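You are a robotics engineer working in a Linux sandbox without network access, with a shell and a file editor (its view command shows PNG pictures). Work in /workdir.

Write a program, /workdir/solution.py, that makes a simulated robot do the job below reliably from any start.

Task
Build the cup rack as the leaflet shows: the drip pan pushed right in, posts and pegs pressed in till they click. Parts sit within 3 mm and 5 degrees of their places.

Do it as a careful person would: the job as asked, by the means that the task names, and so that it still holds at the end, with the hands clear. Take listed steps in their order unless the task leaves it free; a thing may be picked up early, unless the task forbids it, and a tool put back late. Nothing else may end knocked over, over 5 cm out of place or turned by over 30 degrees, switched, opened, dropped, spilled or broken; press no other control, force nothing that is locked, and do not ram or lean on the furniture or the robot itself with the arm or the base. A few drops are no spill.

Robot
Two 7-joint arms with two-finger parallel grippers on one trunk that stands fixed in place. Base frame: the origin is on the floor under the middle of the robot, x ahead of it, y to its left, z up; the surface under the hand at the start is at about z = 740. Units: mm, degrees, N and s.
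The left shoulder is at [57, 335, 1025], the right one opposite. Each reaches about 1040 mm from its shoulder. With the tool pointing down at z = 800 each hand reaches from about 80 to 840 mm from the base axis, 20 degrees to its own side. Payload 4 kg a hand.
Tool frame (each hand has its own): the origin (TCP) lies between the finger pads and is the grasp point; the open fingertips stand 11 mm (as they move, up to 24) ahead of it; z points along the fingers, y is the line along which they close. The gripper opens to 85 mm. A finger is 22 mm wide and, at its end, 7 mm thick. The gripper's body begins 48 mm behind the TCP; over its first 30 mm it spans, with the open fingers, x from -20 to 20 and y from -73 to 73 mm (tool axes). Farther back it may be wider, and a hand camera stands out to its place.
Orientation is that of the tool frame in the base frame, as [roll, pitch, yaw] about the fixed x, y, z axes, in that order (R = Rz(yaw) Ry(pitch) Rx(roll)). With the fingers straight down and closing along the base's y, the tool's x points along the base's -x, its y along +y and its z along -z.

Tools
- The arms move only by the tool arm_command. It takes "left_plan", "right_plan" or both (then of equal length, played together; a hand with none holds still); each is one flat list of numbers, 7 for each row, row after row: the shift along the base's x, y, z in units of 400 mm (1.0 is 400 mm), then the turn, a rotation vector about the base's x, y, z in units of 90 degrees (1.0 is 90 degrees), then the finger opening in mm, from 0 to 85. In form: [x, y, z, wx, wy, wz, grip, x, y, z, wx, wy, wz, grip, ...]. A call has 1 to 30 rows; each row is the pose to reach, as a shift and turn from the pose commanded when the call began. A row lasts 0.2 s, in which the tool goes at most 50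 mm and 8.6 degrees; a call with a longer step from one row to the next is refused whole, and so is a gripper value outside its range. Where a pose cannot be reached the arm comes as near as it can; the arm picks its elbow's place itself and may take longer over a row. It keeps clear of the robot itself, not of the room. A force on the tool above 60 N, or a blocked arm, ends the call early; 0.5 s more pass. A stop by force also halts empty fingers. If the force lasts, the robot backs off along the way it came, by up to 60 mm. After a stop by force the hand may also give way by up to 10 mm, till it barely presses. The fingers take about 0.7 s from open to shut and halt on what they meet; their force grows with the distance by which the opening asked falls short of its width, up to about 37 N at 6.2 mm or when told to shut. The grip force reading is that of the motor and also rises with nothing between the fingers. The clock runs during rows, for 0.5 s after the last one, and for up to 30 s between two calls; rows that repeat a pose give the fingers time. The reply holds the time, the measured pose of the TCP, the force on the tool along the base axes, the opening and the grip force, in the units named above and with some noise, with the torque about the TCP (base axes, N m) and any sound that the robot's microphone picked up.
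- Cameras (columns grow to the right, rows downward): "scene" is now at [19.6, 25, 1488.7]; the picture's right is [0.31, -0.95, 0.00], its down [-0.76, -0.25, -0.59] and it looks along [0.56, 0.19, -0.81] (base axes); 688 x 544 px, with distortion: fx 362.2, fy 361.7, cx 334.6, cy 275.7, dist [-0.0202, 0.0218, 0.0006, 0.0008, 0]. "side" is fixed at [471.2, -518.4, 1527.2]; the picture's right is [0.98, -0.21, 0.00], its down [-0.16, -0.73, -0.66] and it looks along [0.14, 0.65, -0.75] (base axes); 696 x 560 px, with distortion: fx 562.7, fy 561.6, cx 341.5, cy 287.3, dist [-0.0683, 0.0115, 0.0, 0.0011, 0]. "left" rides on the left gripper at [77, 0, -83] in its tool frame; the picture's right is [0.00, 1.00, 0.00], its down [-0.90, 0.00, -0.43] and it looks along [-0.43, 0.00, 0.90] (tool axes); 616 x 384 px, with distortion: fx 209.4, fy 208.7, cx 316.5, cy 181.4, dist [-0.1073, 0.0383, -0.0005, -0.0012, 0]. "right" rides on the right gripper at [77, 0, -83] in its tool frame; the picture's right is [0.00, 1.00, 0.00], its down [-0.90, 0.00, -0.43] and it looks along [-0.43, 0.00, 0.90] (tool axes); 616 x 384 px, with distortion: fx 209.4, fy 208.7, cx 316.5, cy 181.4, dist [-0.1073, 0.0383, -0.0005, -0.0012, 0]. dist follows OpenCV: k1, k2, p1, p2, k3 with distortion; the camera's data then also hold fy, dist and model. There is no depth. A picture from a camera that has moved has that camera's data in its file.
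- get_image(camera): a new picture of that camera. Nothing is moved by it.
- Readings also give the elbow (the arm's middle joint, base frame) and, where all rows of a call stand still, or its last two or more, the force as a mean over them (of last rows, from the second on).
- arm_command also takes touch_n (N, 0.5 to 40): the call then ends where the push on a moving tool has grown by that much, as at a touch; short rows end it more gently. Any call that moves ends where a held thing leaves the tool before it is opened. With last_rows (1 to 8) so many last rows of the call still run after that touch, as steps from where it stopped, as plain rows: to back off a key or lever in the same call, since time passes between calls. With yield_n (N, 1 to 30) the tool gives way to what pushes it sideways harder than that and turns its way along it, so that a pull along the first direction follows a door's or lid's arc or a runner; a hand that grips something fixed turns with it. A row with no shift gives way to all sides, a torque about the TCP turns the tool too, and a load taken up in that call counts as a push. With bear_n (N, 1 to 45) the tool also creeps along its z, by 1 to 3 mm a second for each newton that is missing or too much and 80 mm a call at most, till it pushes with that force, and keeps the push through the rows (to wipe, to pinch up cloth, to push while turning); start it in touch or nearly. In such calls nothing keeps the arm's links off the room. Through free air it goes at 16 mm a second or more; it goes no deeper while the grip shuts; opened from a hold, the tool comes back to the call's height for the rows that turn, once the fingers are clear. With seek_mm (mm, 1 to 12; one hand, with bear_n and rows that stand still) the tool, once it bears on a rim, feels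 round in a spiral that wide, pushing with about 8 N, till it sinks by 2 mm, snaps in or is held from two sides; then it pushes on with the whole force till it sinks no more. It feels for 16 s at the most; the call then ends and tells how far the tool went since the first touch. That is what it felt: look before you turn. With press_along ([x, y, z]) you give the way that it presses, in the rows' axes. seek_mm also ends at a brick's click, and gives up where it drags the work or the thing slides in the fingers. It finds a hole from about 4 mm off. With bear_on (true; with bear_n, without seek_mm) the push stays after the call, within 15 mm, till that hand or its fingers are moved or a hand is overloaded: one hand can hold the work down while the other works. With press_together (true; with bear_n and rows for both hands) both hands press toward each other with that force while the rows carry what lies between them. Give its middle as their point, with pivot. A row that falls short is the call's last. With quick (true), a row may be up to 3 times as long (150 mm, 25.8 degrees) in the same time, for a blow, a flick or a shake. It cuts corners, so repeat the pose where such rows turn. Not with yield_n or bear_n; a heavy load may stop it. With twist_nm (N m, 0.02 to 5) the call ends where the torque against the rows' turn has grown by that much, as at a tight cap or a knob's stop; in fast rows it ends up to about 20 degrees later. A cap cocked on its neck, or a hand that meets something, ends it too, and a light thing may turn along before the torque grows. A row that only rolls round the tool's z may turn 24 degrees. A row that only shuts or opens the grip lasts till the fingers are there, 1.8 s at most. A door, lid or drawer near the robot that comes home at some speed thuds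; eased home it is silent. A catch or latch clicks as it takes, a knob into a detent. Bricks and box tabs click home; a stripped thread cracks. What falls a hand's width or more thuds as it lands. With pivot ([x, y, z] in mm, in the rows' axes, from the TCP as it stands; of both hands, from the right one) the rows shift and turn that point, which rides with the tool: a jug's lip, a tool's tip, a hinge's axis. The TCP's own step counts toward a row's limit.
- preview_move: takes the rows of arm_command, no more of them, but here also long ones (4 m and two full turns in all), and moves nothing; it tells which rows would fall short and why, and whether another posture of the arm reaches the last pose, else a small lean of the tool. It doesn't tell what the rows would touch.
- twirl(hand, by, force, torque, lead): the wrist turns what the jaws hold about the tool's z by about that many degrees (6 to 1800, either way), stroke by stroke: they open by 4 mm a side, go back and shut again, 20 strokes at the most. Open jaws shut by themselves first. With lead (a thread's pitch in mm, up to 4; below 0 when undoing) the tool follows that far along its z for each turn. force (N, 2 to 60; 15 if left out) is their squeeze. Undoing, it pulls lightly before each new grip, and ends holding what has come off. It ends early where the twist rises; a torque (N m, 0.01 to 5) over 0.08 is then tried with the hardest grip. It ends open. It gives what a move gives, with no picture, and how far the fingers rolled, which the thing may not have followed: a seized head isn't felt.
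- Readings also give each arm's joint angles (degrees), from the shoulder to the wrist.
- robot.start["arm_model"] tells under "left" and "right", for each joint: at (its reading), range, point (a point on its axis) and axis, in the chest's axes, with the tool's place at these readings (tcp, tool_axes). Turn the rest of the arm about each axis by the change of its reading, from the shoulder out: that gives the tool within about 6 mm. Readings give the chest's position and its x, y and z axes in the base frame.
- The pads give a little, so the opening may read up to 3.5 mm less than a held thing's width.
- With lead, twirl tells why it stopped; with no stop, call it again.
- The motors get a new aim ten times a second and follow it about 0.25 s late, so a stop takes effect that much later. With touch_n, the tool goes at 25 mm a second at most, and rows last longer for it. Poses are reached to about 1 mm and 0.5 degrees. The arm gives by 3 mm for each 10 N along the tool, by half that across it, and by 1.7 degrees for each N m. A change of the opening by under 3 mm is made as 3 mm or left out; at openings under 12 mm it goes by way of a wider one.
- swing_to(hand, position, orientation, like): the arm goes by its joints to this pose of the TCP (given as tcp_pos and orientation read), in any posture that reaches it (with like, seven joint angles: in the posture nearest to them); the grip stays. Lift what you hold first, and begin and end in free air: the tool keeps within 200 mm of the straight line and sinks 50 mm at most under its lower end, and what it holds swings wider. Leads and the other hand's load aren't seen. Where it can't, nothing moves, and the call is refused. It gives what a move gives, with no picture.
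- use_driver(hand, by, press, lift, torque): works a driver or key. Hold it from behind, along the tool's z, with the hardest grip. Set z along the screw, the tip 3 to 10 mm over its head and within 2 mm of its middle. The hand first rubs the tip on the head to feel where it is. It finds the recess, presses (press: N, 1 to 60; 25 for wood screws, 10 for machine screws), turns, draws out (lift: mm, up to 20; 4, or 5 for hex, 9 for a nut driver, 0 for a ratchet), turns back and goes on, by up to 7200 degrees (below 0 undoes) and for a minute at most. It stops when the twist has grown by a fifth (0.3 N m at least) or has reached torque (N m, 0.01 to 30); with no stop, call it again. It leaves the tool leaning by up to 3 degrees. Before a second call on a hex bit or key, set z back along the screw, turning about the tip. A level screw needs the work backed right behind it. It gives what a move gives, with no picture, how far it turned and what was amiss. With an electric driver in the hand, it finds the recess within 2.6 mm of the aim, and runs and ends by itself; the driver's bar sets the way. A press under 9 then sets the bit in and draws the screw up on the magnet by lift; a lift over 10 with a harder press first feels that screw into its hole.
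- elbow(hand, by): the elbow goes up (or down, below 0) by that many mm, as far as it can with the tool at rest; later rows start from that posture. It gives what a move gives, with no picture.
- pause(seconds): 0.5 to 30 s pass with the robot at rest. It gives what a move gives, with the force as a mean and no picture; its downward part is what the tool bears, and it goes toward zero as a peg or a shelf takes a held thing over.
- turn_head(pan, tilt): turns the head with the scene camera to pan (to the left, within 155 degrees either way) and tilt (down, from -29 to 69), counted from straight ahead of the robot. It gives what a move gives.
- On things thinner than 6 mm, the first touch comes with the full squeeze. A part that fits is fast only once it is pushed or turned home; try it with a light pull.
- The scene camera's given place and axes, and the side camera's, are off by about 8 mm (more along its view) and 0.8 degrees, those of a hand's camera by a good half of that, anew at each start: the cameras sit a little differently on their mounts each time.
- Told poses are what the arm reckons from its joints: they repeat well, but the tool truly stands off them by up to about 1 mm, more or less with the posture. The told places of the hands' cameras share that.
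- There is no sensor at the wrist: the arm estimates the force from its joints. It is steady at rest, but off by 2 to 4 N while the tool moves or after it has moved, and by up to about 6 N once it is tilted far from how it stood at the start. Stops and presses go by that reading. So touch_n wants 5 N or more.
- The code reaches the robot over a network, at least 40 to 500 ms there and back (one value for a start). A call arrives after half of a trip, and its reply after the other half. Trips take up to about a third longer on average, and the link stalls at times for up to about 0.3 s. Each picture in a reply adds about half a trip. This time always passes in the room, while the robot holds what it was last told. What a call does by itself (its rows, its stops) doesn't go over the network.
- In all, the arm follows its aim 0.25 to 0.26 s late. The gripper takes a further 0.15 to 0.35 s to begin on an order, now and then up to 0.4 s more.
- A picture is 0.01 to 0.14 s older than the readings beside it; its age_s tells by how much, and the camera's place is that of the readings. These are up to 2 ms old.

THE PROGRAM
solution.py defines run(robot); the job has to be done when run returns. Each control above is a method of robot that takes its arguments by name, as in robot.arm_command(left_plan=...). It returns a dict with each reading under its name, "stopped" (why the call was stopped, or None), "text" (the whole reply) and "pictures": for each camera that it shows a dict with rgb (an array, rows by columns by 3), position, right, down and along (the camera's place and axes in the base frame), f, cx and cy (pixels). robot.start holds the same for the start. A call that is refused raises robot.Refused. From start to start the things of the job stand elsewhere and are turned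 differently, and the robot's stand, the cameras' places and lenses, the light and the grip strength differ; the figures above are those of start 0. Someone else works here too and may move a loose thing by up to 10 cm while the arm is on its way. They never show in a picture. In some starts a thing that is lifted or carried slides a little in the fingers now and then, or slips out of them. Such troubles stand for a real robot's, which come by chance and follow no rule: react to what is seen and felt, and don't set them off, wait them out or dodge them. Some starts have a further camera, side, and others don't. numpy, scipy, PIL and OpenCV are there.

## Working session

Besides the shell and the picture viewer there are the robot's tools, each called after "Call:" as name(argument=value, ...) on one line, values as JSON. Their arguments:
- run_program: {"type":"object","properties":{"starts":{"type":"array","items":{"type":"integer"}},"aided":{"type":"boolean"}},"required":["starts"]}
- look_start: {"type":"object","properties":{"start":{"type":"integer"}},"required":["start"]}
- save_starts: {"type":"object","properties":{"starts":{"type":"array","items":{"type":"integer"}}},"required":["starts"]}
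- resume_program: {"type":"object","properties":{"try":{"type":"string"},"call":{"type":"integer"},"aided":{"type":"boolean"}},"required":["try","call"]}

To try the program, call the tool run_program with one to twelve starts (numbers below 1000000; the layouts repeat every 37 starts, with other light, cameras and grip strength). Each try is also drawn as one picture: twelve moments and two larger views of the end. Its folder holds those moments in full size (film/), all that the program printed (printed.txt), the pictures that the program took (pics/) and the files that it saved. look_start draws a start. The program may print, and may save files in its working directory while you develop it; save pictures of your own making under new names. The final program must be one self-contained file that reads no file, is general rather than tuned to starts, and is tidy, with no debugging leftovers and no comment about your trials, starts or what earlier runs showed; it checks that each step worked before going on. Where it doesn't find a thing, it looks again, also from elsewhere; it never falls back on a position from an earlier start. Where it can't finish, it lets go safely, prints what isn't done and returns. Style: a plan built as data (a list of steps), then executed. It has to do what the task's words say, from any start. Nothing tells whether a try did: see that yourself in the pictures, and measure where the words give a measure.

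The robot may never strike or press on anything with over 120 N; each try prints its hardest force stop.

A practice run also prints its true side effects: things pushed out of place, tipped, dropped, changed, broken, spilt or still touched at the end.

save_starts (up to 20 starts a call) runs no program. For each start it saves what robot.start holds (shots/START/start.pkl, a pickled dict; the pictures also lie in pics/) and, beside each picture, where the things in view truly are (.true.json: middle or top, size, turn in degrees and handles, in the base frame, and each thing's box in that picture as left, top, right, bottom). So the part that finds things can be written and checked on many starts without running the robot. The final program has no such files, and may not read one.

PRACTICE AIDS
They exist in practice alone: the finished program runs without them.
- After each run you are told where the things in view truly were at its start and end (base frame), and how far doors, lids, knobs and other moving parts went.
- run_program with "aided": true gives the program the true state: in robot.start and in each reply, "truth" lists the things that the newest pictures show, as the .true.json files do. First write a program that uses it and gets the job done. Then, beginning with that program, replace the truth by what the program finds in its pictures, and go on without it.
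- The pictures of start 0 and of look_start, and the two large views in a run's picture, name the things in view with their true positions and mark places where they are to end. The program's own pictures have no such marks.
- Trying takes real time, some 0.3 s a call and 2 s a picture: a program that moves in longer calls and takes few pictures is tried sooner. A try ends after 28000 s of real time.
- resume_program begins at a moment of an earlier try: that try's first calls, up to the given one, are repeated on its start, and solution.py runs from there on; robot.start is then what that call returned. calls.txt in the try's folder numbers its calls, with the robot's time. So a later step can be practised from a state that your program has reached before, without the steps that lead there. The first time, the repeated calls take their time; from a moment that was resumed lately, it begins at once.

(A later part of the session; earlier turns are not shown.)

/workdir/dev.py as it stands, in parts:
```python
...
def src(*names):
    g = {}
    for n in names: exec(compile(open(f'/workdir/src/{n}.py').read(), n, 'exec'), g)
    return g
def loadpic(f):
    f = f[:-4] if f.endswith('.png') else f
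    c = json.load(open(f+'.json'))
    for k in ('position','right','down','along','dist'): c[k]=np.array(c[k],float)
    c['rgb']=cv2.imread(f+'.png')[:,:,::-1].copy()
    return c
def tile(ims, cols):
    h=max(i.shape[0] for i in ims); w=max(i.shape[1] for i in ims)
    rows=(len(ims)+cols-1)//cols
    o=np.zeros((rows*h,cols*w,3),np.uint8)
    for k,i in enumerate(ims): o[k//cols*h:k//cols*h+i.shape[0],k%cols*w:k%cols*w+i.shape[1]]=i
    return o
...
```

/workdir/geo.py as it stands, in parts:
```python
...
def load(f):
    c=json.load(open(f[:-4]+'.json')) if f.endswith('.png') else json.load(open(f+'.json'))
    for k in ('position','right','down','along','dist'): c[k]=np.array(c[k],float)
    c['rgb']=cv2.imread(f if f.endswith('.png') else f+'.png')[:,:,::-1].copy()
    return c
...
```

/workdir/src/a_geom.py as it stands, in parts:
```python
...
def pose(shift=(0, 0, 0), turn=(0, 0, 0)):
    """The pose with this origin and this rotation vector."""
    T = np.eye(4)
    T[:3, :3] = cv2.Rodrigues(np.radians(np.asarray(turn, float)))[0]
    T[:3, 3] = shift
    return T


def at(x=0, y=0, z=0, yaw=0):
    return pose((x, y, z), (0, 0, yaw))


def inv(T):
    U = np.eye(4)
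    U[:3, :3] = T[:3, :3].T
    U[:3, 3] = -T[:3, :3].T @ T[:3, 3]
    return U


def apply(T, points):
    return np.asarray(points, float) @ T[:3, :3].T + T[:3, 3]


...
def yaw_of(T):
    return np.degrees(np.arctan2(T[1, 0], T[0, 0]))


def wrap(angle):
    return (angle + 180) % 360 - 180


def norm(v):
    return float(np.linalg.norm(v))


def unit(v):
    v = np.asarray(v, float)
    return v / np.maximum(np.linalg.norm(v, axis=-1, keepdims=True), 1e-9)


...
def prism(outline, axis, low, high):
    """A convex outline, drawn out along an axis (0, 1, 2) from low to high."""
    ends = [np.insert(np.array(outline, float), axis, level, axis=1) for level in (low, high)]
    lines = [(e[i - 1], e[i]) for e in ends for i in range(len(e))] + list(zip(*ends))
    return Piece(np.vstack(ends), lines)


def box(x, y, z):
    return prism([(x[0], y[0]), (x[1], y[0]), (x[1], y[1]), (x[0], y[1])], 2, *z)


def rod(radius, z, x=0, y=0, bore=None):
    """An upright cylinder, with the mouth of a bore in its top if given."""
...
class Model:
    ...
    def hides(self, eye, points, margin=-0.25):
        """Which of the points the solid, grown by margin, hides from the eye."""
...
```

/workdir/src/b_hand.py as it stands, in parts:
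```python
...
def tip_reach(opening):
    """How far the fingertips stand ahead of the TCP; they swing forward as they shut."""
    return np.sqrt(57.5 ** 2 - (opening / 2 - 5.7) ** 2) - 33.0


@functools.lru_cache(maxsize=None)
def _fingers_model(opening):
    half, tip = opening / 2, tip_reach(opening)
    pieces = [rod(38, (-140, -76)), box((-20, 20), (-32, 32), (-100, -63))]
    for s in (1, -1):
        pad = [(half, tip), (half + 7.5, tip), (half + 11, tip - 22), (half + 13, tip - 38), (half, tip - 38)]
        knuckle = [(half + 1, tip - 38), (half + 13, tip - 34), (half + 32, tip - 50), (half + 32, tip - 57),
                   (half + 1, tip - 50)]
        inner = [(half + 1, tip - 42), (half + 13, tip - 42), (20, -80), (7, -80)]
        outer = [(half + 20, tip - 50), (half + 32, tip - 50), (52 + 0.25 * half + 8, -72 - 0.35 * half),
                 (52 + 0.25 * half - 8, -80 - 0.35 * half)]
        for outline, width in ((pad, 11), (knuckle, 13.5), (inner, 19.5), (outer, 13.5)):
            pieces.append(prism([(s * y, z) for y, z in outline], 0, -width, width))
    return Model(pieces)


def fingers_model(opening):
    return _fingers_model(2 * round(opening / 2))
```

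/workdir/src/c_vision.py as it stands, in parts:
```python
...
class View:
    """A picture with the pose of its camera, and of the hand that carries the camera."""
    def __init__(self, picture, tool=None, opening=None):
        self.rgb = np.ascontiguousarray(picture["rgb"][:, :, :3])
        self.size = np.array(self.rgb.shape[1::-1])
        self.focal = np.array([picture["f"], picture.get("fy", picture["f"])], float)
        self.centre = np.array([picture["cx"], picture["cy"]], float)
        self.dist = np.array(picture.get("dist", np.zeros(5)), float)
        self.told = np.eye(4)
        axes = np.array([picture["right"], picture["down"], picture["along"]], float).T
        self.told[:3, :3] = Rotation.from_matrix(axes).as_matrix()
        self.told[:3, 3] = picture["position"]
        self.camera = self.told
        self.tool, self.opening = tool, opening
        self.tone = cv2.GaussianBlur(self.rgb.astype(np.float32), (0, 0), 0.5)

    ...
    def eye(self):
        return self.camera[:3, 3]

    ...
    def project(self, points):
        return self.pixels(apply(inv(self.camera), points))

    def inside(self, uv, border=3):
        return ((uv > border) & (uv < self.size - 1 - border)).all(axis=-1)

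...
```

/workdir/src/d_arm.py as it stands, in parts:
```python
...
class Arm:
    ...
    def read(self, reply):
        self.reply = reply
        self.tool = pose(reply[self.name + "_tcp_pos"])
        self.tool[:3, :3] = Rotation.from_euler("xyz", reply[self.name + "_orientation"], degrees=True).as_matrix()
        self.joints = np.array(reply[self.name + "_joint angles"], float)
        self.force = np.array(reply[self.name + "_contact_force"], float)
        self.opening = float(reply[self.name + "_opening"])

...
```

View /workdir/v/a.png

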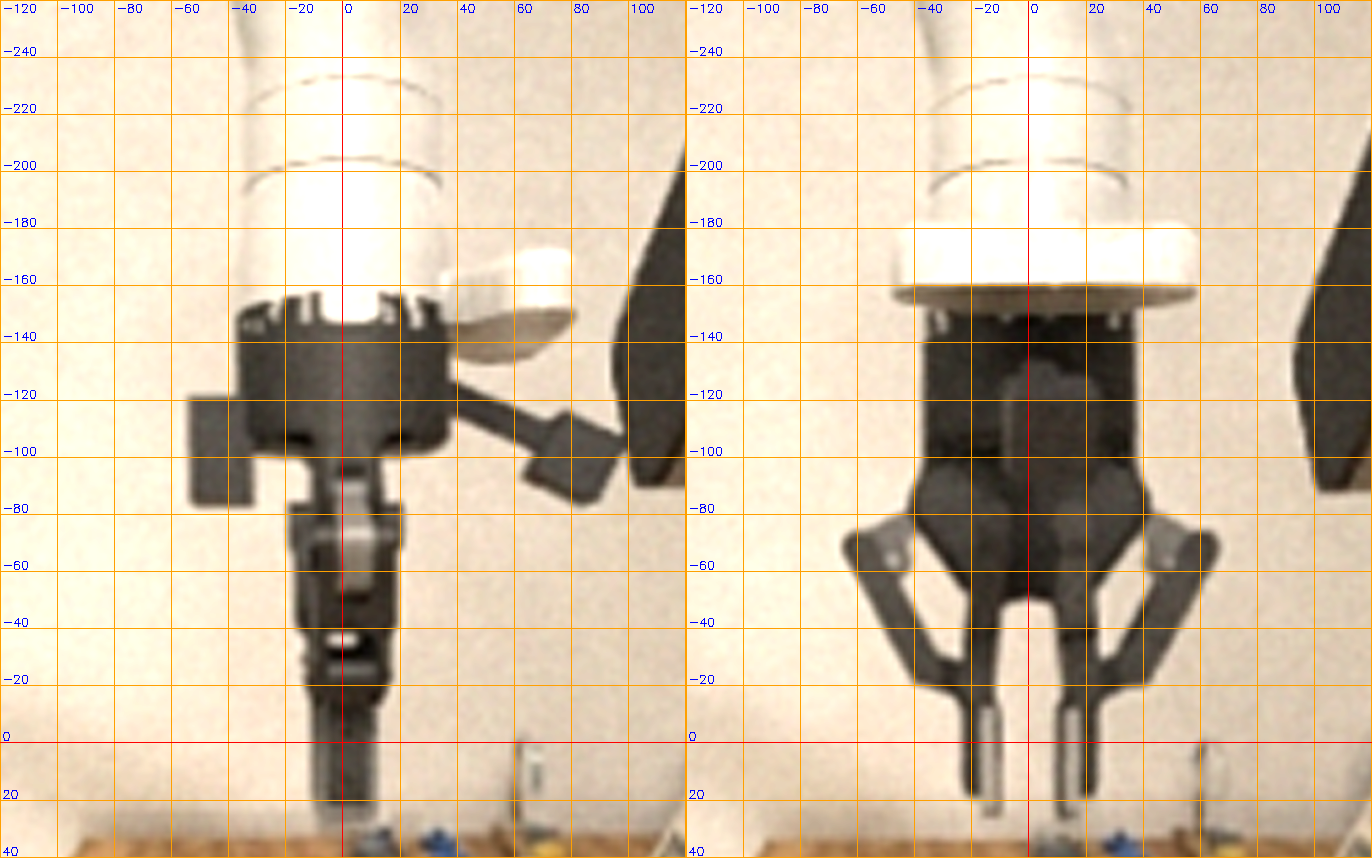

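```bash
cd /workdir && cat > src/e_parts.py <<'EOF'

# ----------------------------------------------------------------------------
# The parts of the kit, each in its own frame: upright, its foot at z = 0
# ----------------------------------------------------------------------------

TABLE = 740.0
CORNERS = [(108, 58), (-108, 58), (108, -58), (-108, -58)]
SOCKETS = [60, 0, -60]


def both(low, high):
    """A range and its mirror image."""
    return (low, high), (-high, -low)


def base_pieces():
    return ([rod(12, (0, 56), x, y, bore=7.5) for x, y in CORNERS]
            + [box(x, (-57.8, 57.8), (0, 51)) for x in both(96, 98.6)]
            + [box((-98.6, 98.6), (55.1, 57.8), (0, 51)), box((-98.6, 98.6), (-57.8, -55.1), (23.5, 51)),
               box((-96, 96), (-55.1, 55.1), (23.5, 26)), box((-95.7, 95.7), (-70, 57.8), (0, 2))])


def pan_pieces():
    return ([box(x, (-49.4, 69), (0, 14)) for x in both(84.3, 86.4)]
            + [box((-86.4, 86.4), y, (0, 14)) for y in ((-49.4, -47.3), (66.9, 69))]
            + [box((-86.4, 86.4), (-49.4, 69), (0, 2)), box((-19.5, 19.5), (-69, -65), (0, 30)),
               box((-19.5, 19.5), (-65, -49.4), (0, 3.7))])


def comb_pieces():
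    fin = [(-44, 1), (44, 1), (33.7, 39), (27, 46), (-27, 46), (-33.7, 39)]
    return ([box((-94.5, 94.5), y, (0, 3)) for y in both(44.3, 53.5)]
            + [prism(fin, 0, 34 * k - 1.9, 34 * k + 1.9) for k in range(-2, 3)])


def holder_pieces():
    return ([box(x, (-43, 43), (0, 80)) for x in ((-19.4, -17.3), (24.6, 26.7))]
            + [box((-19.4, 26.7), y, (0, 80)) for y in both(40.9, 43)]
            + [box(x, y, (2, 78)) for x in ((-17.3, -13.3), (20.6, 24.6)) for y in both(2.5, 4.5)]
            + [box((-19.4, 26.7), (-43, 43), (0, 2)), box((-27, -19.4), (-37.5, 37.5), (48, 50.4)),
               box((-27, -25), (-37.5, 37.5), (30, 50.4))])


def divider_pieces():
    return [box((-19.4, 19.4), (-1.5, 1.5), (0, 90))]


def post_pieces(x=0, y=0, z=0):
    return [rod(7, (z, z + 20), x, y), rod(9.5, (z + 20, z + 104.5), x, y), rod(6, (z + 104.5, z + 143), x, y)]


def tier_pieces():
    return ([rod(11.7, (0, 24), x, y, bore=6.7) for x, y in CORNERS]
            + [box(x, (-57.6, 57.6), (0, 24)) for x in both(95.6, 98.4)]
            + [box((-98.4, 98.4), y, (0, 24)) for y in both(55, 57.6)]
            + [box((-95.6, 95.6), (-55, 55), (0, 3))] + [rod(10, (3, 20), x, 0, bore=5.3) for x in SOCKETS])


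def peg_pieces():
    return [rod(5, (0, 12)), rod(9, (12, 15)), rod(6.5, (15, 64))]


def bar_pieces():
    return ([rod(11.5, (0, 23), 0, y) for y in (58, -58)] + [box((-5.8, 5.8), (-63.8, 63.8), (23, 34))])


POST_HOLES = [(x, 22) for x in (-90, -30, 30, 90)]
PEG_HOLES = [(x, -24) for x in SOCKETS]


def post_block_pieces():
    return [box((-108, 108), (-42, 42), (0, 24))] + [rod(5.3, (23.9, 24.1), x, y) for x, y in PEG_HOLES]


def divider_block_pieces():
    return [box((-30, 30), y, (0, 24)) for y in both(2, 20)]
EOF
cat > sv.py <<'EOF'
# survey data of earlier runs, with the truth
from dev import *
import re
globals().update(src('a_geom','b_hand','c_vision','e_parts'))
CAM=np.eye(4); CAM[:3,:3]=Rotation.from_matrix(np.array([[0,1,0],[-0.903,0,-0.4298],[-0.4298,0,0.903]]).T).as_matrix(); CAM[:3,3]=[77,0,-83.7]
class A:
    def __init__(s,n): s.name=n; s.mount_error=np.eye(4)
def survey(run,n=14):
    arms={k:A(k) for k in ('left','right')}; out=[]
    for f in sorted(glob.glob(f'/workdir/runs/{run}/pics/*.png')):
        if '/000_' in f or len(out)>=n: continue
        v=View(loadpic(f),opening=85); v.tool=v.told@inv(CAM); v.arm=arms[f.split('_')[-1][:-4]]; v.name=f[-13:]; out.append(v)
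    return out
def truth(s):
    seen={}
    for f in glob.glob(f'/workdir/shots/{s%37}/pics/*.true.json'):
        for t in json.load(open(f))['things']: seen[(t['name'],tuple(t.get('centre',[0])))]=t
    return list(seen.values())
EOF
cat > t3.py <<'EOF'
from sv import *
M={'cup rack base':(Model(base_pieces()),(255,0,0)),'upper tier':(Model(tier_pieces()),(255,128,0)),'drip pan':(Model(pan_pieces()),(0,0,0)),'chopstick holder':(Model(holder_pieces()),(128,0,128)),'saucer comb':(Model(comb_pieces()),(0,160,0))}
ims=[]
for s in range(6):
    vs=survey(f'007_start{s}')
    for side in ('left','right'):
        im=np.full((400,460,3),255,np.uint8)
        def ch(v,P):
            uv=v.project(P); ok=v.inside(uv)&(apply(inv(v.camera),P)[:,2]>20)
            ok&=~fingers_model(85).hides(apply(inv(v.tool),v.eye),apply(inv(v.tool),P),4)
            c=v.tone[uv[ok,1].astype(int),uv[ok,0].astype(int)]+2
            return np.log(c[:,[0,2]]/c[:,1:2]),c
        rng=np.random.default_rng(0)
        P=np.c_[rng.uniform(280,750,1500),rng.uniform(-450,550,1500),np.full(1500,740)]
        tb=[ch(v,P) for v in vs if v.arm.name==side]
        t=np.vstack([k[0] for k in tb]); m=np.median(t,0)
        print(s,side,m.round(2),[int(np.median(k[1][:,1])) for k in tb])
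        def put(c,col):
            for a,b in c-m:
                x,y=int(380+a*250),int(300-b*250)
                if 0<=x<460 and 0<=y<400: im[y,x]=col
        put(t,(0,160,255))
        for th in truth(s):
            if th['name'] in M:
                md,col=M[th['name']]; lo,hi=md.corners.min(0),md.corners.max(0)
                Q=rng.uniform(lo*[.6,.6,0]+[0,0,hi[2]*.2],hi*[.6,.6,.4],(150,3))
                for v in vs:
                    if v.arm.name==side: put(ch(v,apply(at(*th['centre'][:2],740,th['yaw']),Q))[0],col)
        for k in np.arange(-1.5,1.3,.5):
            cv2.line(im,(int(380+k*250),0),(int(380+k*250),399),(200,200,200)); cv2.line(im,(0,int(300-k*250)),(459,int(300-k*250)),(200,200,200))
        ims.append(im)
cv2.imwrite('v/a.png',tile(ims,4))
EOF
python3 t3.py
```

```text
0 left [ 0.3  -0.48] [93, 94, 108, 124, 97, 87, 98]
0 right [ 0.26 -0.4 ] [120, 102, 102, 116, 105, 102, 106]
1 left [ 0.27 -0.45] [110, 117, 138, 135, 129, 113, 101]
1 right [ 0.22 -0.39] [129, 108, 106, 113, 108, 135, 143]
2 left [ 0.26 -0.47] [110, 106, 130, 135, 107, 98, 106]
2 right [ 0.25 -0.35] [127, 103, 105, 112, 103, 127, 113]
3 left [ 0.22 -0.3 ] [123, 130, 147, 142, 129, 109, 114]
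3 right [ 0.26 -0.37] [146, 105, 128, 125, 118, 119, 122]
4 left [ 0.33 -0.45] [101, 101, 114, 119, 94, 97, 88]
4 right [ 0.3  -0.41] [116, 84, 95, 105, 97, 117, 104]
5 left [ 0.19 -0.32] [116, 105, 122, 133, 115, 93, 100]
5 right [ 0.24 -0.32] [116, 96, 91, 105, 90, 113, 112]
```

View /workdir/v/a.png

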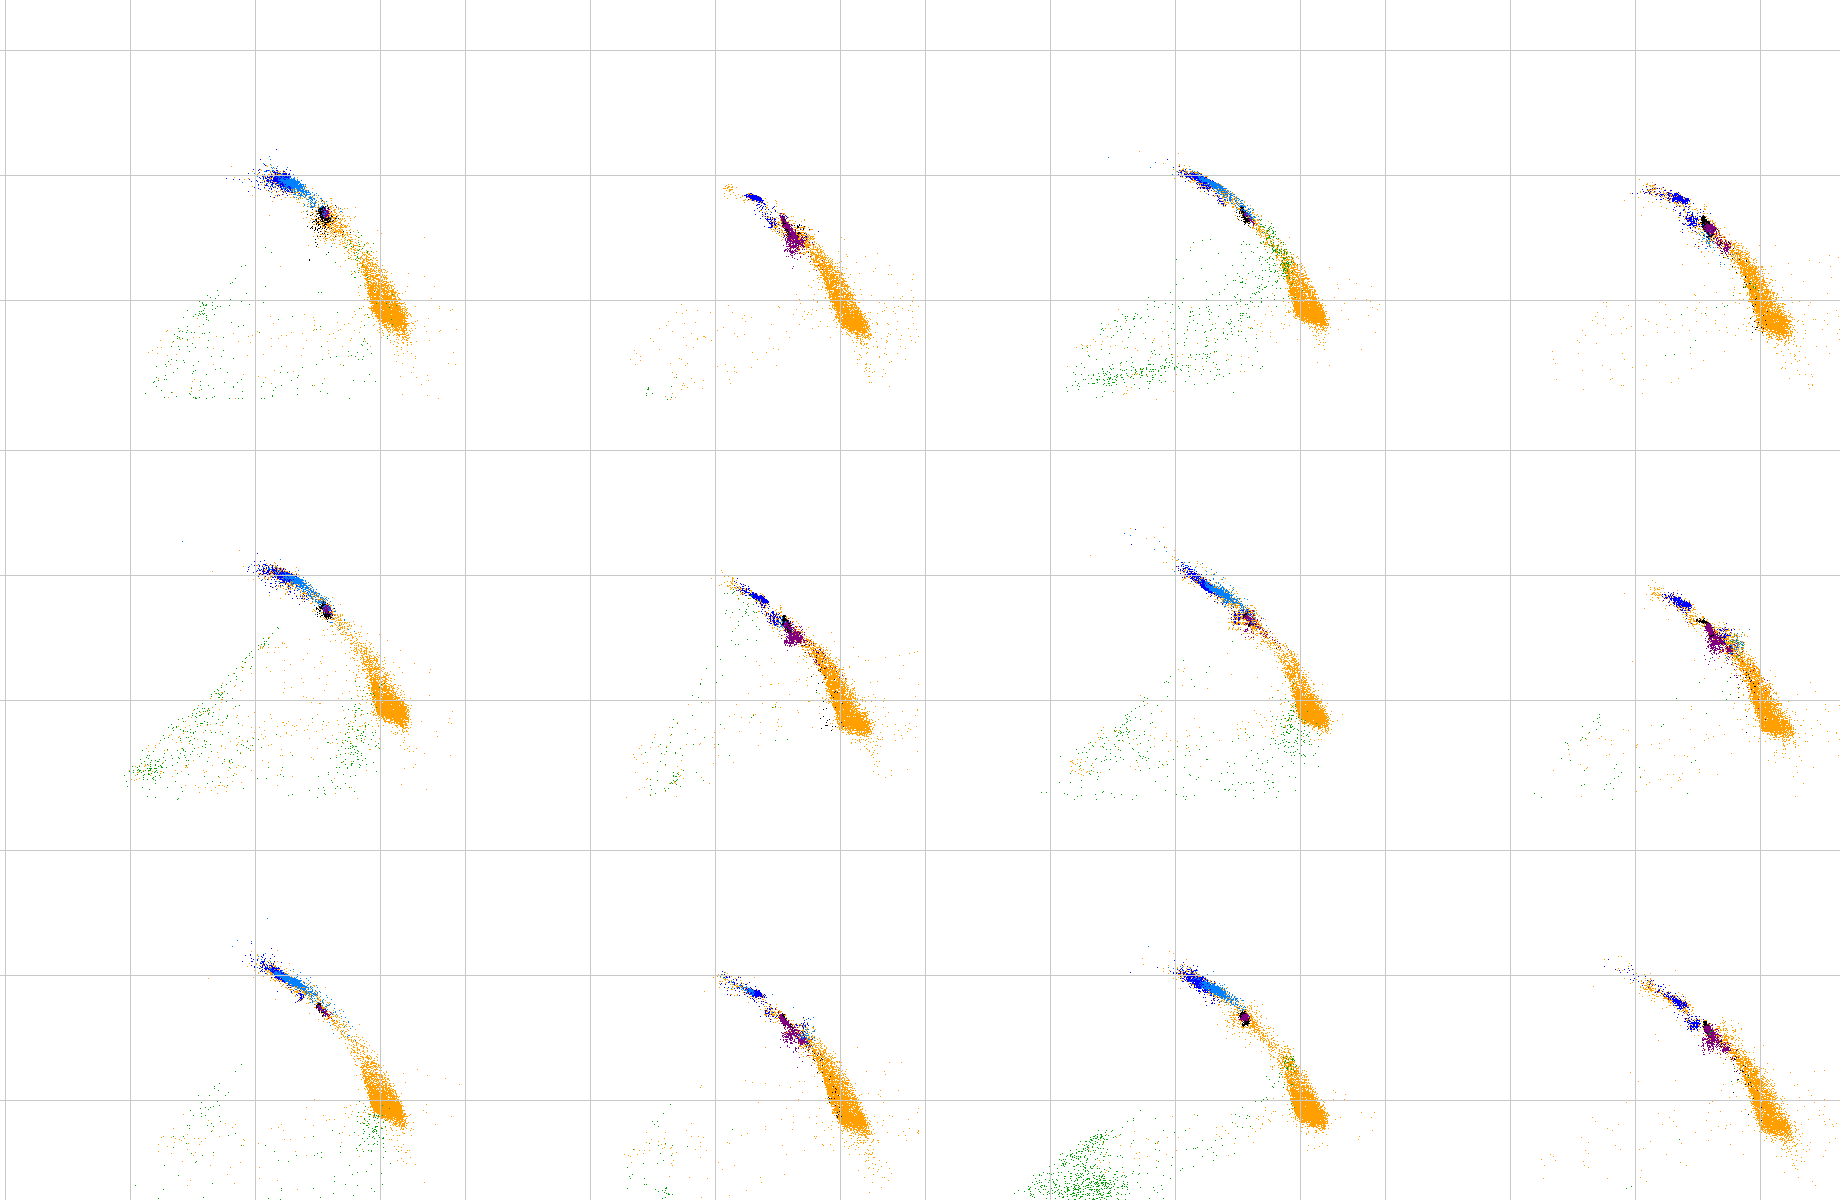

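```bash
cd /workdir && cat > t4.py <<'EOF'
from sv import *
def ramp(v,a,b): return np.clip((v-a)/(b-a),0,1)
def chroma(v):
    t=cv2.GaussianBlur(v.tone,(0,0),0.6)+3
    return np.log(t[...,[0,2]]/t[...,1:2])
def wood(views):
    c=np.vstack([chroma(v)[:170:3,::3].reshape(-1,2) for v in views])
    c=c[c[:,0]-c[:,1]>0.3]
    m=np.median(c,0)
    for _ in range(8): m=c[np.linalg.norm(c-m,axis=1)<0.1].mean(0)
    return m
ims=[]
for s in range(6):
    vs=survey(f'007_start{s}')
    for side in ('left','right'):
        V=[v for v in vs if v.arm.name==side]; m=wood(V); print(s,side,m.round(2))
        for v in (V[1],V[4]):
            c=chroma(v)-m; cool=c[...,1]-c[...,0]
            green=ramp(-c.sum(2),.3,.55); blue=ramp(cool,.7,.9)*(1-green); white=ramp(cool,.35,.55)*(1-ramp(cool,.85,1))*(1-green)
            ims.append(cv2.resize((np.dstack([blue,green,white])*255).astype(np.uint8)[::-1,::-1],None,fx=.75,fy=.75))
cv2.imwrite('v/a.png',tile(ims,4))
EOF
python3 t4.py
```

```text
0 left [ 0.32 -0.5 ]
0 right [ 0.31 -0.48]
1 left [ 0.29 -0.45]
1 right [ 0.27 -0.46]
2 left [ 0.28 -0.46]
2 right [ 0.3  -0.43]
3 left [ 0.25 -0.33]
3 right [ 0.32 -0.46]
4 left [ 0.34 -0.45]
4 right [ 0.34 -0.48]
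5 left [ 0.21 -0.33]
5 right [ 0.29 -0.41]
```

View /workdir/v/a.png

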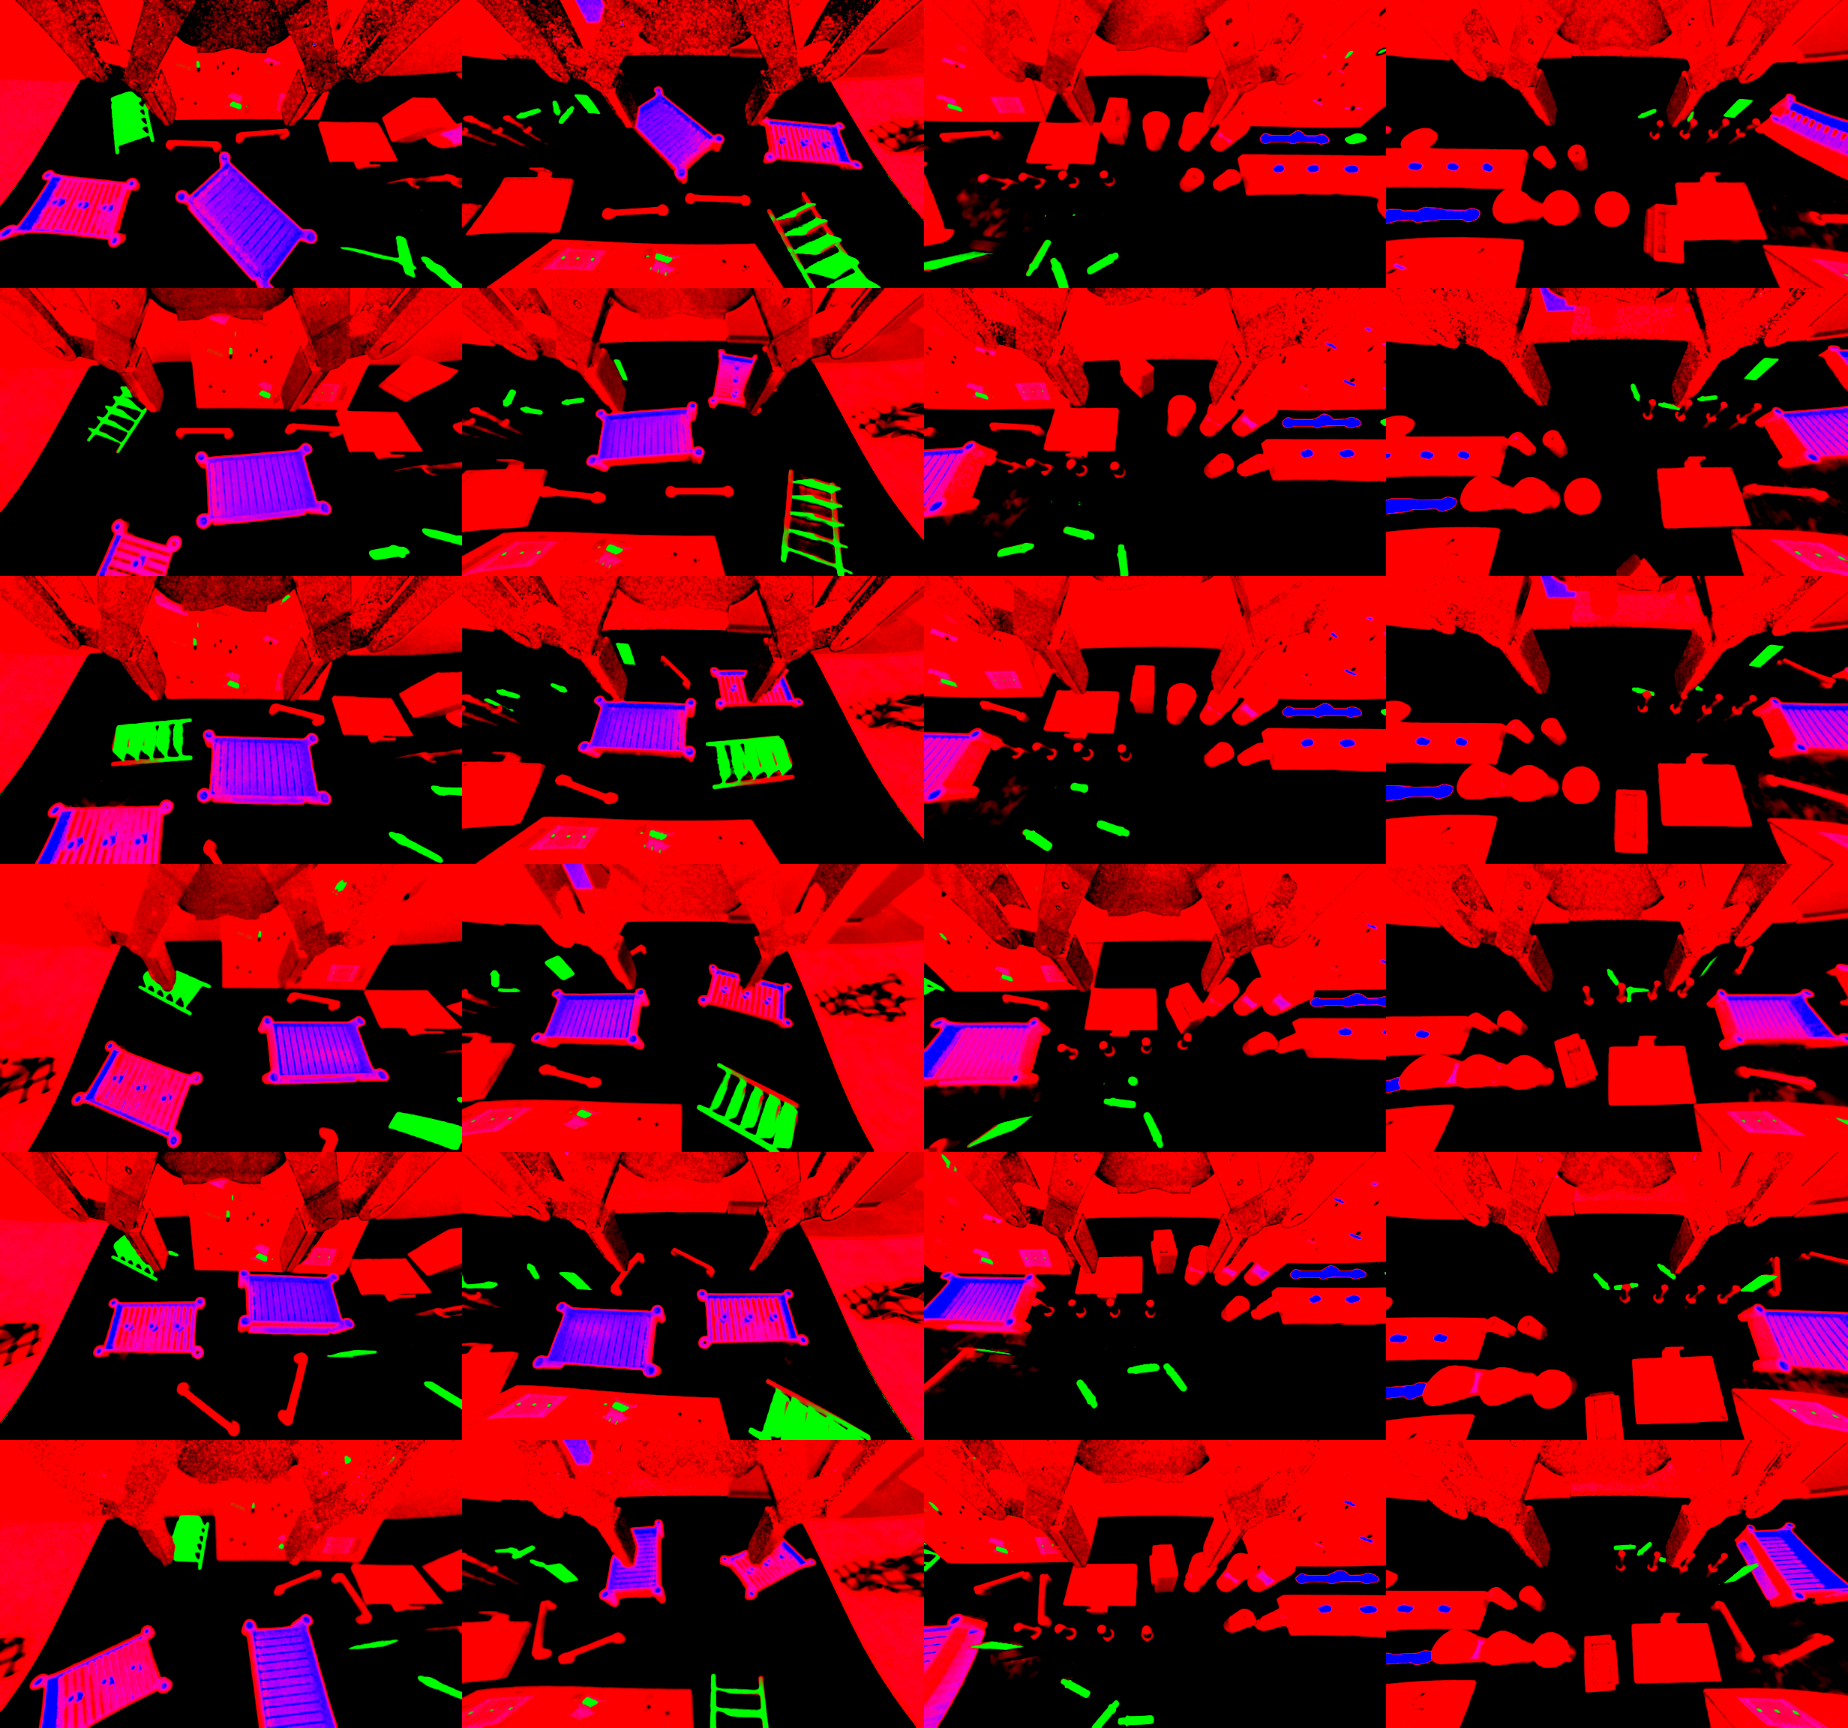

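```bash
cd /workdir && python3 - <<'EOF'
s=open('src/b_hand.py').read()
s=s[:s.index('@functools')]+'''@functools.lru_cache(maxsize=None)
def _fingers_model(opening):
    half, tip = opening / 2, tip_reach(opening)
    pieces = [rod(38, (-140, -76)), box((-20, 20), (-32, 32), (-100, -63))]
    for s in (1, -1):
        pad = [(half, tip), (half + 7.5, tip), (half + 12, tip - 8), (half + 13, tip - 38), (half, tip - 38)]
        knuckle = [(half + 1, tip - 38), (half + 13, tip - 34), (half + 32, tip - 46), (half + 32, tip - 57),
                   (half + 1, tip - 50)]
        inner = [(half + 1, tip - 42), (half + 13, tip - 42), (20, -80), (7, -80)]
        outer = [(half + 20, tip - 50), (half + 32, tip - 50), (64 + 0.2 * half, -66 - 0.45 * half),
                 (46 + 0.2 * half, -78 - 0.35 * half)]
        for outline, width in ((pad, 11), (knuckle, 13.5), (inner, 19.5), (outer, 13.5)):
            pieces.append(prism([(s * y, z) for y, z in outline], 0, -width, width))
    return Model(pieces)


def fingers_model(opening):
    return _fingers_model(2 * round(opening / 2))


@functools.lru_cache(maxsize=None)
def hand_points(opening):
    """Points all over the hand, its camera and the wrist."""
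    fingers = fingers_model(opening)
    rest = Model([box((-17, 17), (-20, 20), (-80, -48)), box((62, 99), (-15, 15), (-116, -83)),
                  box((-55, -31), (-15, 15), (-122, -82)), box((30, 80), (-48, 48), (-175, -145)),
                  rod(45, (-230, -150)), rod(50, (-350, -300))], spacing=16)
    points = np.vstack([fingers.corners, fingers.points[::2], rest.corners, rest.points])
    return points[np.unique((points / 5).round(), axis=0, return_index=True)[1]]
'''
open('src/b_hand.py','w').write(s)
EOF
cat > src/f_search.py <<'EOF'

# ----------------------------------------------------------------------------
# Finding things on the table by colour and shape
# ----------------------------------------------------------------------------

CELL, LAYER = 4.0, 8.0
GRID_CORNER, GRID_SIZE = np.array([120.0, -720.0]), (240, 400)
GREY, GREEN, WOOD = range(3)


def ramp(value, low, high):
    return np.clip((value - low) / (high - low), 0, 1)


def chroma(view):
    tone = cv2.GaussianBlur(view.tone, (0, 0), 0.6) + 3
    return np.log(tone[..., [0, 2]] / tone[..., 1:2])


def wood_chroma(views):
    """The table's colour as this camera shows it: the commonest warm one."""
    c = np.vstack([chroma(view)[:170:3, ::3].reshape(-1, 2) for view in views])
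    c = c[c[:, 0] - c[:, 1] > 0.3]
    mode = np.median(c, axis=0)
    for _ in range(8):
        mode = c[np.linalg.norm(c - mode, axis=1) < 0.1].mean(axis=0)
    return mode


def colour_maps(view):
    """Grey, green and wood in the undistorted picture, times a weight, and that weight."""
    c = chroma(view) - view.arm.wood
    green = ramp(-c.sum(axis=2), 0.25, 0.5)
    grey = ramp(c[..., 1] - c[..., 0], 0.3, 0.5) * (1 - green)
    wood = (1 - green - grey) * (1 - ramp(c[..., 0], 0.15, 0.25))
    maps = cv2.undistort(np.dstack([grey, green, wood, np.ones_like(grey)]).astype(np.float32), view.lens, view.dist)
    u, v = np.meshgrid(np.arange(2, view.size[0], 4), np.arange(2, view.size[1], 4))
    rays = np.c_[u.ravel(), v.ravel(), np.ones(u.size)] @ np.linalg.inv(view.lens).T
    ends = apply(inv(view.tool) @ view.camera, 300 * rays)
    hand = fingers_model(view.opening).hides(apply(inv(view.tool), view.eye), ends, 3.0)
    weight = ramp(-unit(rays) @ view.camera[2, :3], 0.3, 0.9) * ~hand
    weight = cv2.erode(weight.reshape(u.shape).astype(np.float32), np.ones((3, 3)))
    return maps * cv2.resize(weight, tuple(view.size))[..., None]


def colour_space(views, layers):
    """For each cell over the table, the share of the pictures that show each colour through it."""
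    sums = np.zeros((layers, *GRID_SIZE, 4), np.float32)
    for view in views:
        maps, to_camera = colour_maps(view), inv(view.camera)
        for k in range(layers):
            origin = apply(to_camera, [*GRID_CORNER, TABLE + LAYER * k])
            H = view.lens @ np.c_[CELL * to_camera[:3, 1], CELL * to_camera[:3, 0], origin]
            sums[k] += cv2.warpPerspective(maps, H, GRID_SIZE[::-1], flags=cv2.WARP_INVERSE_MAP | cv2.INTER_LINEAR)
    return np.moveaxis(sums[..., :3] / (sums[..., 3:] + 0.05), 3, 0)


class Template:
    """Points in and round a model that rests on the table: the first show its colour, the others not."""

    def __init__(self, model, rest, colour, solid=None):
        self.model, self.rest, self.colour = model, rest, colour
        solid, random = solid or model, np.random.default_rng(0)
        corners = apply(rest, solid.corners)
        low, high = corners.min(axis=0) - 12, corners.max(axis=0) + 12
        self.radius = np.linalg.norm(corners[:, :2], axis=1).max()
        points = random.uniform(low, high, (30000, 3))
        points[:, 2] = np.maximum(0, (points[:, 2] / LAYER).round()) * LAYER
        depth = solid.depth(apply(inv(rest), points))
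        inner, outer = points[depth > -1.2][:400], points[(depth < -5) & (depth > -11)][:600]
        self.inner = inner[np.argsort(-self._covered(solid, inner), kind="stable")[:max(20, len(inner) // 2)]][::2]
        self.outer = outer[np.argsort(self._covered(solid, outer), kind="stable")[:len(outer) // 3]][::2]

    def _covered(self, solid, points):
        """From how many sides the model shows at each point."""
        count = 0
        for a in np.radians(np.arange(0, 360, 45)):
            eye = np.array([230 * np.cos(a), 230 * np.sin(a), 400])
            ends = eye + (points - eye) * 401 / (400 - points[:, 2:])
            count = count + solid.hides(apply(inv(self.rest), eye), apply(inv(self.rest), ends), 0.5)
        return count

    def search(self, space, span, count):
        """The best few places as (score, pose), for turns from 0 to span."""
        pad = int(self.radius / CELL) + 6
        shown = np.pad((space[self.colour] * 100).astype(np.int16), ((0, 0), (pad, pad), (pad, pad)))
        peaks = []
        yaws = np.linspace(0, span, int(np.ceil(span / np.clip(500 / self.radius, 4, 12))), endpoint=False)
        for yaw in yaws:
            score = 0
            for points, sign in ((self.inner, 1), (self.outer, -1)):
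                total = np.zeros(GRID_SIZE, np.int16)
                for i, j, k in (apply(at(yaw=yaw), points) / [CELL, CELL, LAYER] + [pad, pad, 0]).round().astype(int):
                    total += shown[k, i:i + GRID_SIZE[0], j:j + GRID_SIZE[1]]
                score = score + total.astype(np.float32) * (sign / 100 / len(points))
            top = (score == cv2.dilate(score, np.ones((7, 7)))) & (score > 0.2)
            peaks += [(float(score[i, j]), *(GRID_CORNER + CELL * np.array([i, j])), yaw) for i, j in np.argwhere(top)]
        best = []
        for peak in sorted(peaks, reverse=True):
            if all(np.hypot(peak[1] - b[1], peak[2] - b[2]) > 16
                   or abs(wrap((peak[3] - b[3]) * 360 / span)) * span / 360 > 35 for b in best):
                best.append(peak)
                if len(best) == count:
                    break
        return [(score, at(x, y, TABLE, yaw) @ self.rest) for score, x, y, yaw in best]
EOF
python3 - <<'EOF'
s=open('/workdir/src/c_vision.py').read()
s=s.replace('''        self.dist = np''','''        self.lens = np.array([[self.focal[0], 0, self.centre[0]], [0, self.focal[1], self.centre[1]], [0, 0, 1]])
        self.dist = np''')
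open('/workdir/src/c_vision.py','w').write(s)
EOF
sed -i "s/'c_vision','e_parts'/'c_vision','e_parts','f_search'/" sv.py
cat > t5.py <<'EOF'
from sv import *
import time
I=np.eye(4)
LY=pose((0,0,8),(0,93,0))@at(z=-32)
posts=[p for x,y in POST_HOLES for p in post_pieces(x,y,4)]
tops=Model([rod(r,(z-3,z+1),x,y) for x,y in POST_HOLES for r,z in ((8,108),(5,146))])
t=time.time()
TP={'cup rack base':(Template(Model(base_pieces()),I,GREY),360),'upper tier':(Template(Model(tier_pieces()),I,GREY),180),'drip pan':(Template(Model(pan_pieces()),I,GREY),360),
'chopstick holder':(Template(Model(holder_pieces()),I,GREY),360),'saucer comb':(Template(Model(comb_pieces()),I,GREEN),180),'carrying bar':(Template(Model(bar_pieces()),I,GREY),180),
'divider':(Template(Model(divider_pieces()),at(z=4),GREEN),180),'cup peg':(Template(Model(peg_pieces()),LY,GREEN),360),'post block':(Template(Model(post_block_pieces()+posts),I,GREY,tops),360)}
print(time.time()-t,{k:(len(v[0].inner),len(v[0].outer)) for k,v in TP.items()})
for s in range(3):
    vs=survey(f'007_start{s}')
    for side in ('left','right'):
        V=[v for v in vs if v.arm.name==side]; V[0].arm.wood=wood_chroma(V)
    t=time.time(); sp=colour_space(vs,22); print('space',time.time()-t)
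    if s==0: cv2.imwrite('v/a.png',tile([(np.dstack([sp[2,k],sp[1,k],sp[0,k]])[::-1,::-1]*255).astype(np.uint8) for k in (0,2,4,6,9,13,16,18)],4))
    for n,(tp,span) in TP.items():
        t=time.time(); r=tp.search(sp,span,4); dt=time.time()-t
        print(n,round(dt,1),[(*np.int32(th['centre'][:2]).tolist(),int(th['yaw'])) for th in truth(s) if th['name']==n],'|',' '.join('%.2f(%d %d %d)'%(sc,*(T@inv(tp.rest))[:2,3],yaw_of(T@inv(tp.rest))) for sc,T in r))
EOF
python3 t5.py
```

```text
0.2616231441497803 {'cup rack base': (100, 100), 'upper tier': (100, 100), 'drip pan': (100, 100), 'chopstick holder': (100, 100), 'saucer comb': (100, 100), 'carrying bar': (100, 100), 'divider': (100, 100), 'cup peg': (100, 100), 'post block': (100, 100)}
space 0.6045761108398438
cup rack base 0.2 [(553, 250, -135)] | 0.66(576 604 -96) 0.61(568 600 84) 0.55(1012 -620 88) 0.52(556 252 -136)
upper tier 0.1 [(572, 607, 85)] | 0.71(572 604 88) 0.61(572 580 76) 0.61(656 -632 88) 0.55(584 568 59)
drip pan 0.2 [(724, -65, -90)] | 0.61(572 636 -99) 0.61(724 -64 -85) 0.59(648 -636 90) 0.59(636 -636 -85)
chopstick holder 0.1 [(775, -207, 83)] | 0.60(640 -692 -87) 0.55(776 -208 87) 0.55(1048 -680 0) 0.54(164 -692 -87)
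saucer comb 0.1 [(807, 556, 22)] | 0.58(804 556 22) 0.42(772 540 22) 0.36(836 568 22) 0.36(816 568 0)
carrying bar 0.1 [(718, 361, 178), (746, 188, 5)] | 0.62(744 188 6) 0.59(720 360 0) 0.54(748 -652 0) 0.52(404 868 90)
divider 0.0 [(488, 34, -97)] | 0.42(488 36 84) 0.37(484 32 48) 0.36(832 564 108) 0.36(840 536 108)
cup peg 0.1 [(479, -68, 54), (451, -114, 139), (473, -195, -166)] | 0.72(472 -196 119) 0.69(468 -188 -59) 0.66(448 -116 35) 0.65(476 -68 -23)
post block 0.2 [(582, -129, -87)] | 0.41(624 -128 93) 0.40(584 -132 -88) 0.36(552 848 0) 0.34(852 -16 -19)
space 0.5955960750579834
cup rack base 0.2 [(600, 213, -85)] | 0.61(396 452 -12) 0.55(1012 -620 88) 0.55(400 456 172) 0.53(596 216 -84)
upper tier 0.1 [(400, 452, 168)] | 0.64(396 452 168) 0.57(648 -636 96) 0.55(348 464 59) 0.55(424 460 152)
drip pan 0.2 [(724, -115, -90)] | 0.65(636 -636 -90) 0.61(728 -112 -90) 0.61(648 -636 90) 0.59(744 -116 90)
chopstick holder 0.1 [(878, -246, -50)] | 0.62(644 -692 -87) 0.56(1048 -676 0) 0.52(1032 -692 -87) 0.52(736 848 87)
saucer comb 0.1 [(780, 559, 161)] | 0.44(784 560 162) 0.41(816 548 162) 0.34(852 536 162) 0.33(820 516 72)
carrying bar 0.1 [(722, 327, 180), (731, 58, 176)] | 0.72(724 328 0) 0.53(732 56 173) 0.52(1068 -652 0) 0.51(416 868 90)
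divider 0.0 [(411, 115, -100)] | 0.59(408 108 72) 0.49(404 108 108) 0.47(812 524 72) 0.43(400 116 24)
cup peg 0.1 [(473, -27, 175), (504, -144, 154), (455, -233, -95)] | 0.69(452 -232 -167) 0.68(500 -144 84) 0.68(448 -232 12) 0.64(500 -140 -96)
post block 0.2 [(582, -145, -92)] | 0.41(628 -140 88) 0.35(584 -140 -93) 0.35(628 -80 88) 0.34(176 -228 -103)
space 0.6013991832733154
cup rack base 0.2 [(611, 203, -92)] | 0.66(468 496 -87) 0.56(460 512 -100) 0.55(472 484 92) 0.55(1012 -620 88)
upper tier 0.1 [(473, 494, 93)] | 0.69(468 496 92) 0.58(644 -636 96) 0.57(468 476 84) 0.57(612 252 164)
drip pan 0.2 [(740, -113, -92)] | 0.65(636 -636 -90) 0.64(744 -108 -94) 0.61(652 -636 99) 0.59(764 -112 90)
chopstick holder 0.1 [(789, -265, -92)] | 0.63(644 -692 -87) 0.57(796 -272 87) 0.56(1048 -676 0) 0.54(796 -264 -97)
saucer comb 0.1 [(677, 448, 96)] | 0.48(676 448 94) 0.39(680 412 94) 0.32(692 444 108) 0.31(684 376 94)
carrying bar 0.1 [(423, 267, 128), (745, 95, 164)] | 0.62(420 272 124) 0.52(1068 -656 0) 0.51(408 868 90) 0.51(1068 760 0)
divider 0.0 [(398, 135, -101)] | 0.57(392 132 72) 0.49(392 128 108) 0.41(392 140 0) 0.40(388 140 36)
cup peg 0.1 [(471, -72, 170), (564, -155, 90), (494, -213, 0)] | 0.61(488 -212 72) 0.61(492 -208 -108) 0.59(468 -68 -120) 0.59(464 -72 59)
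post block 0.2 [(588, -155, -90)] | 0.38(632 -148 88) 0.36(852 20 83) 0.35(636 -88 88) 0.35(176 -224 -108)
```

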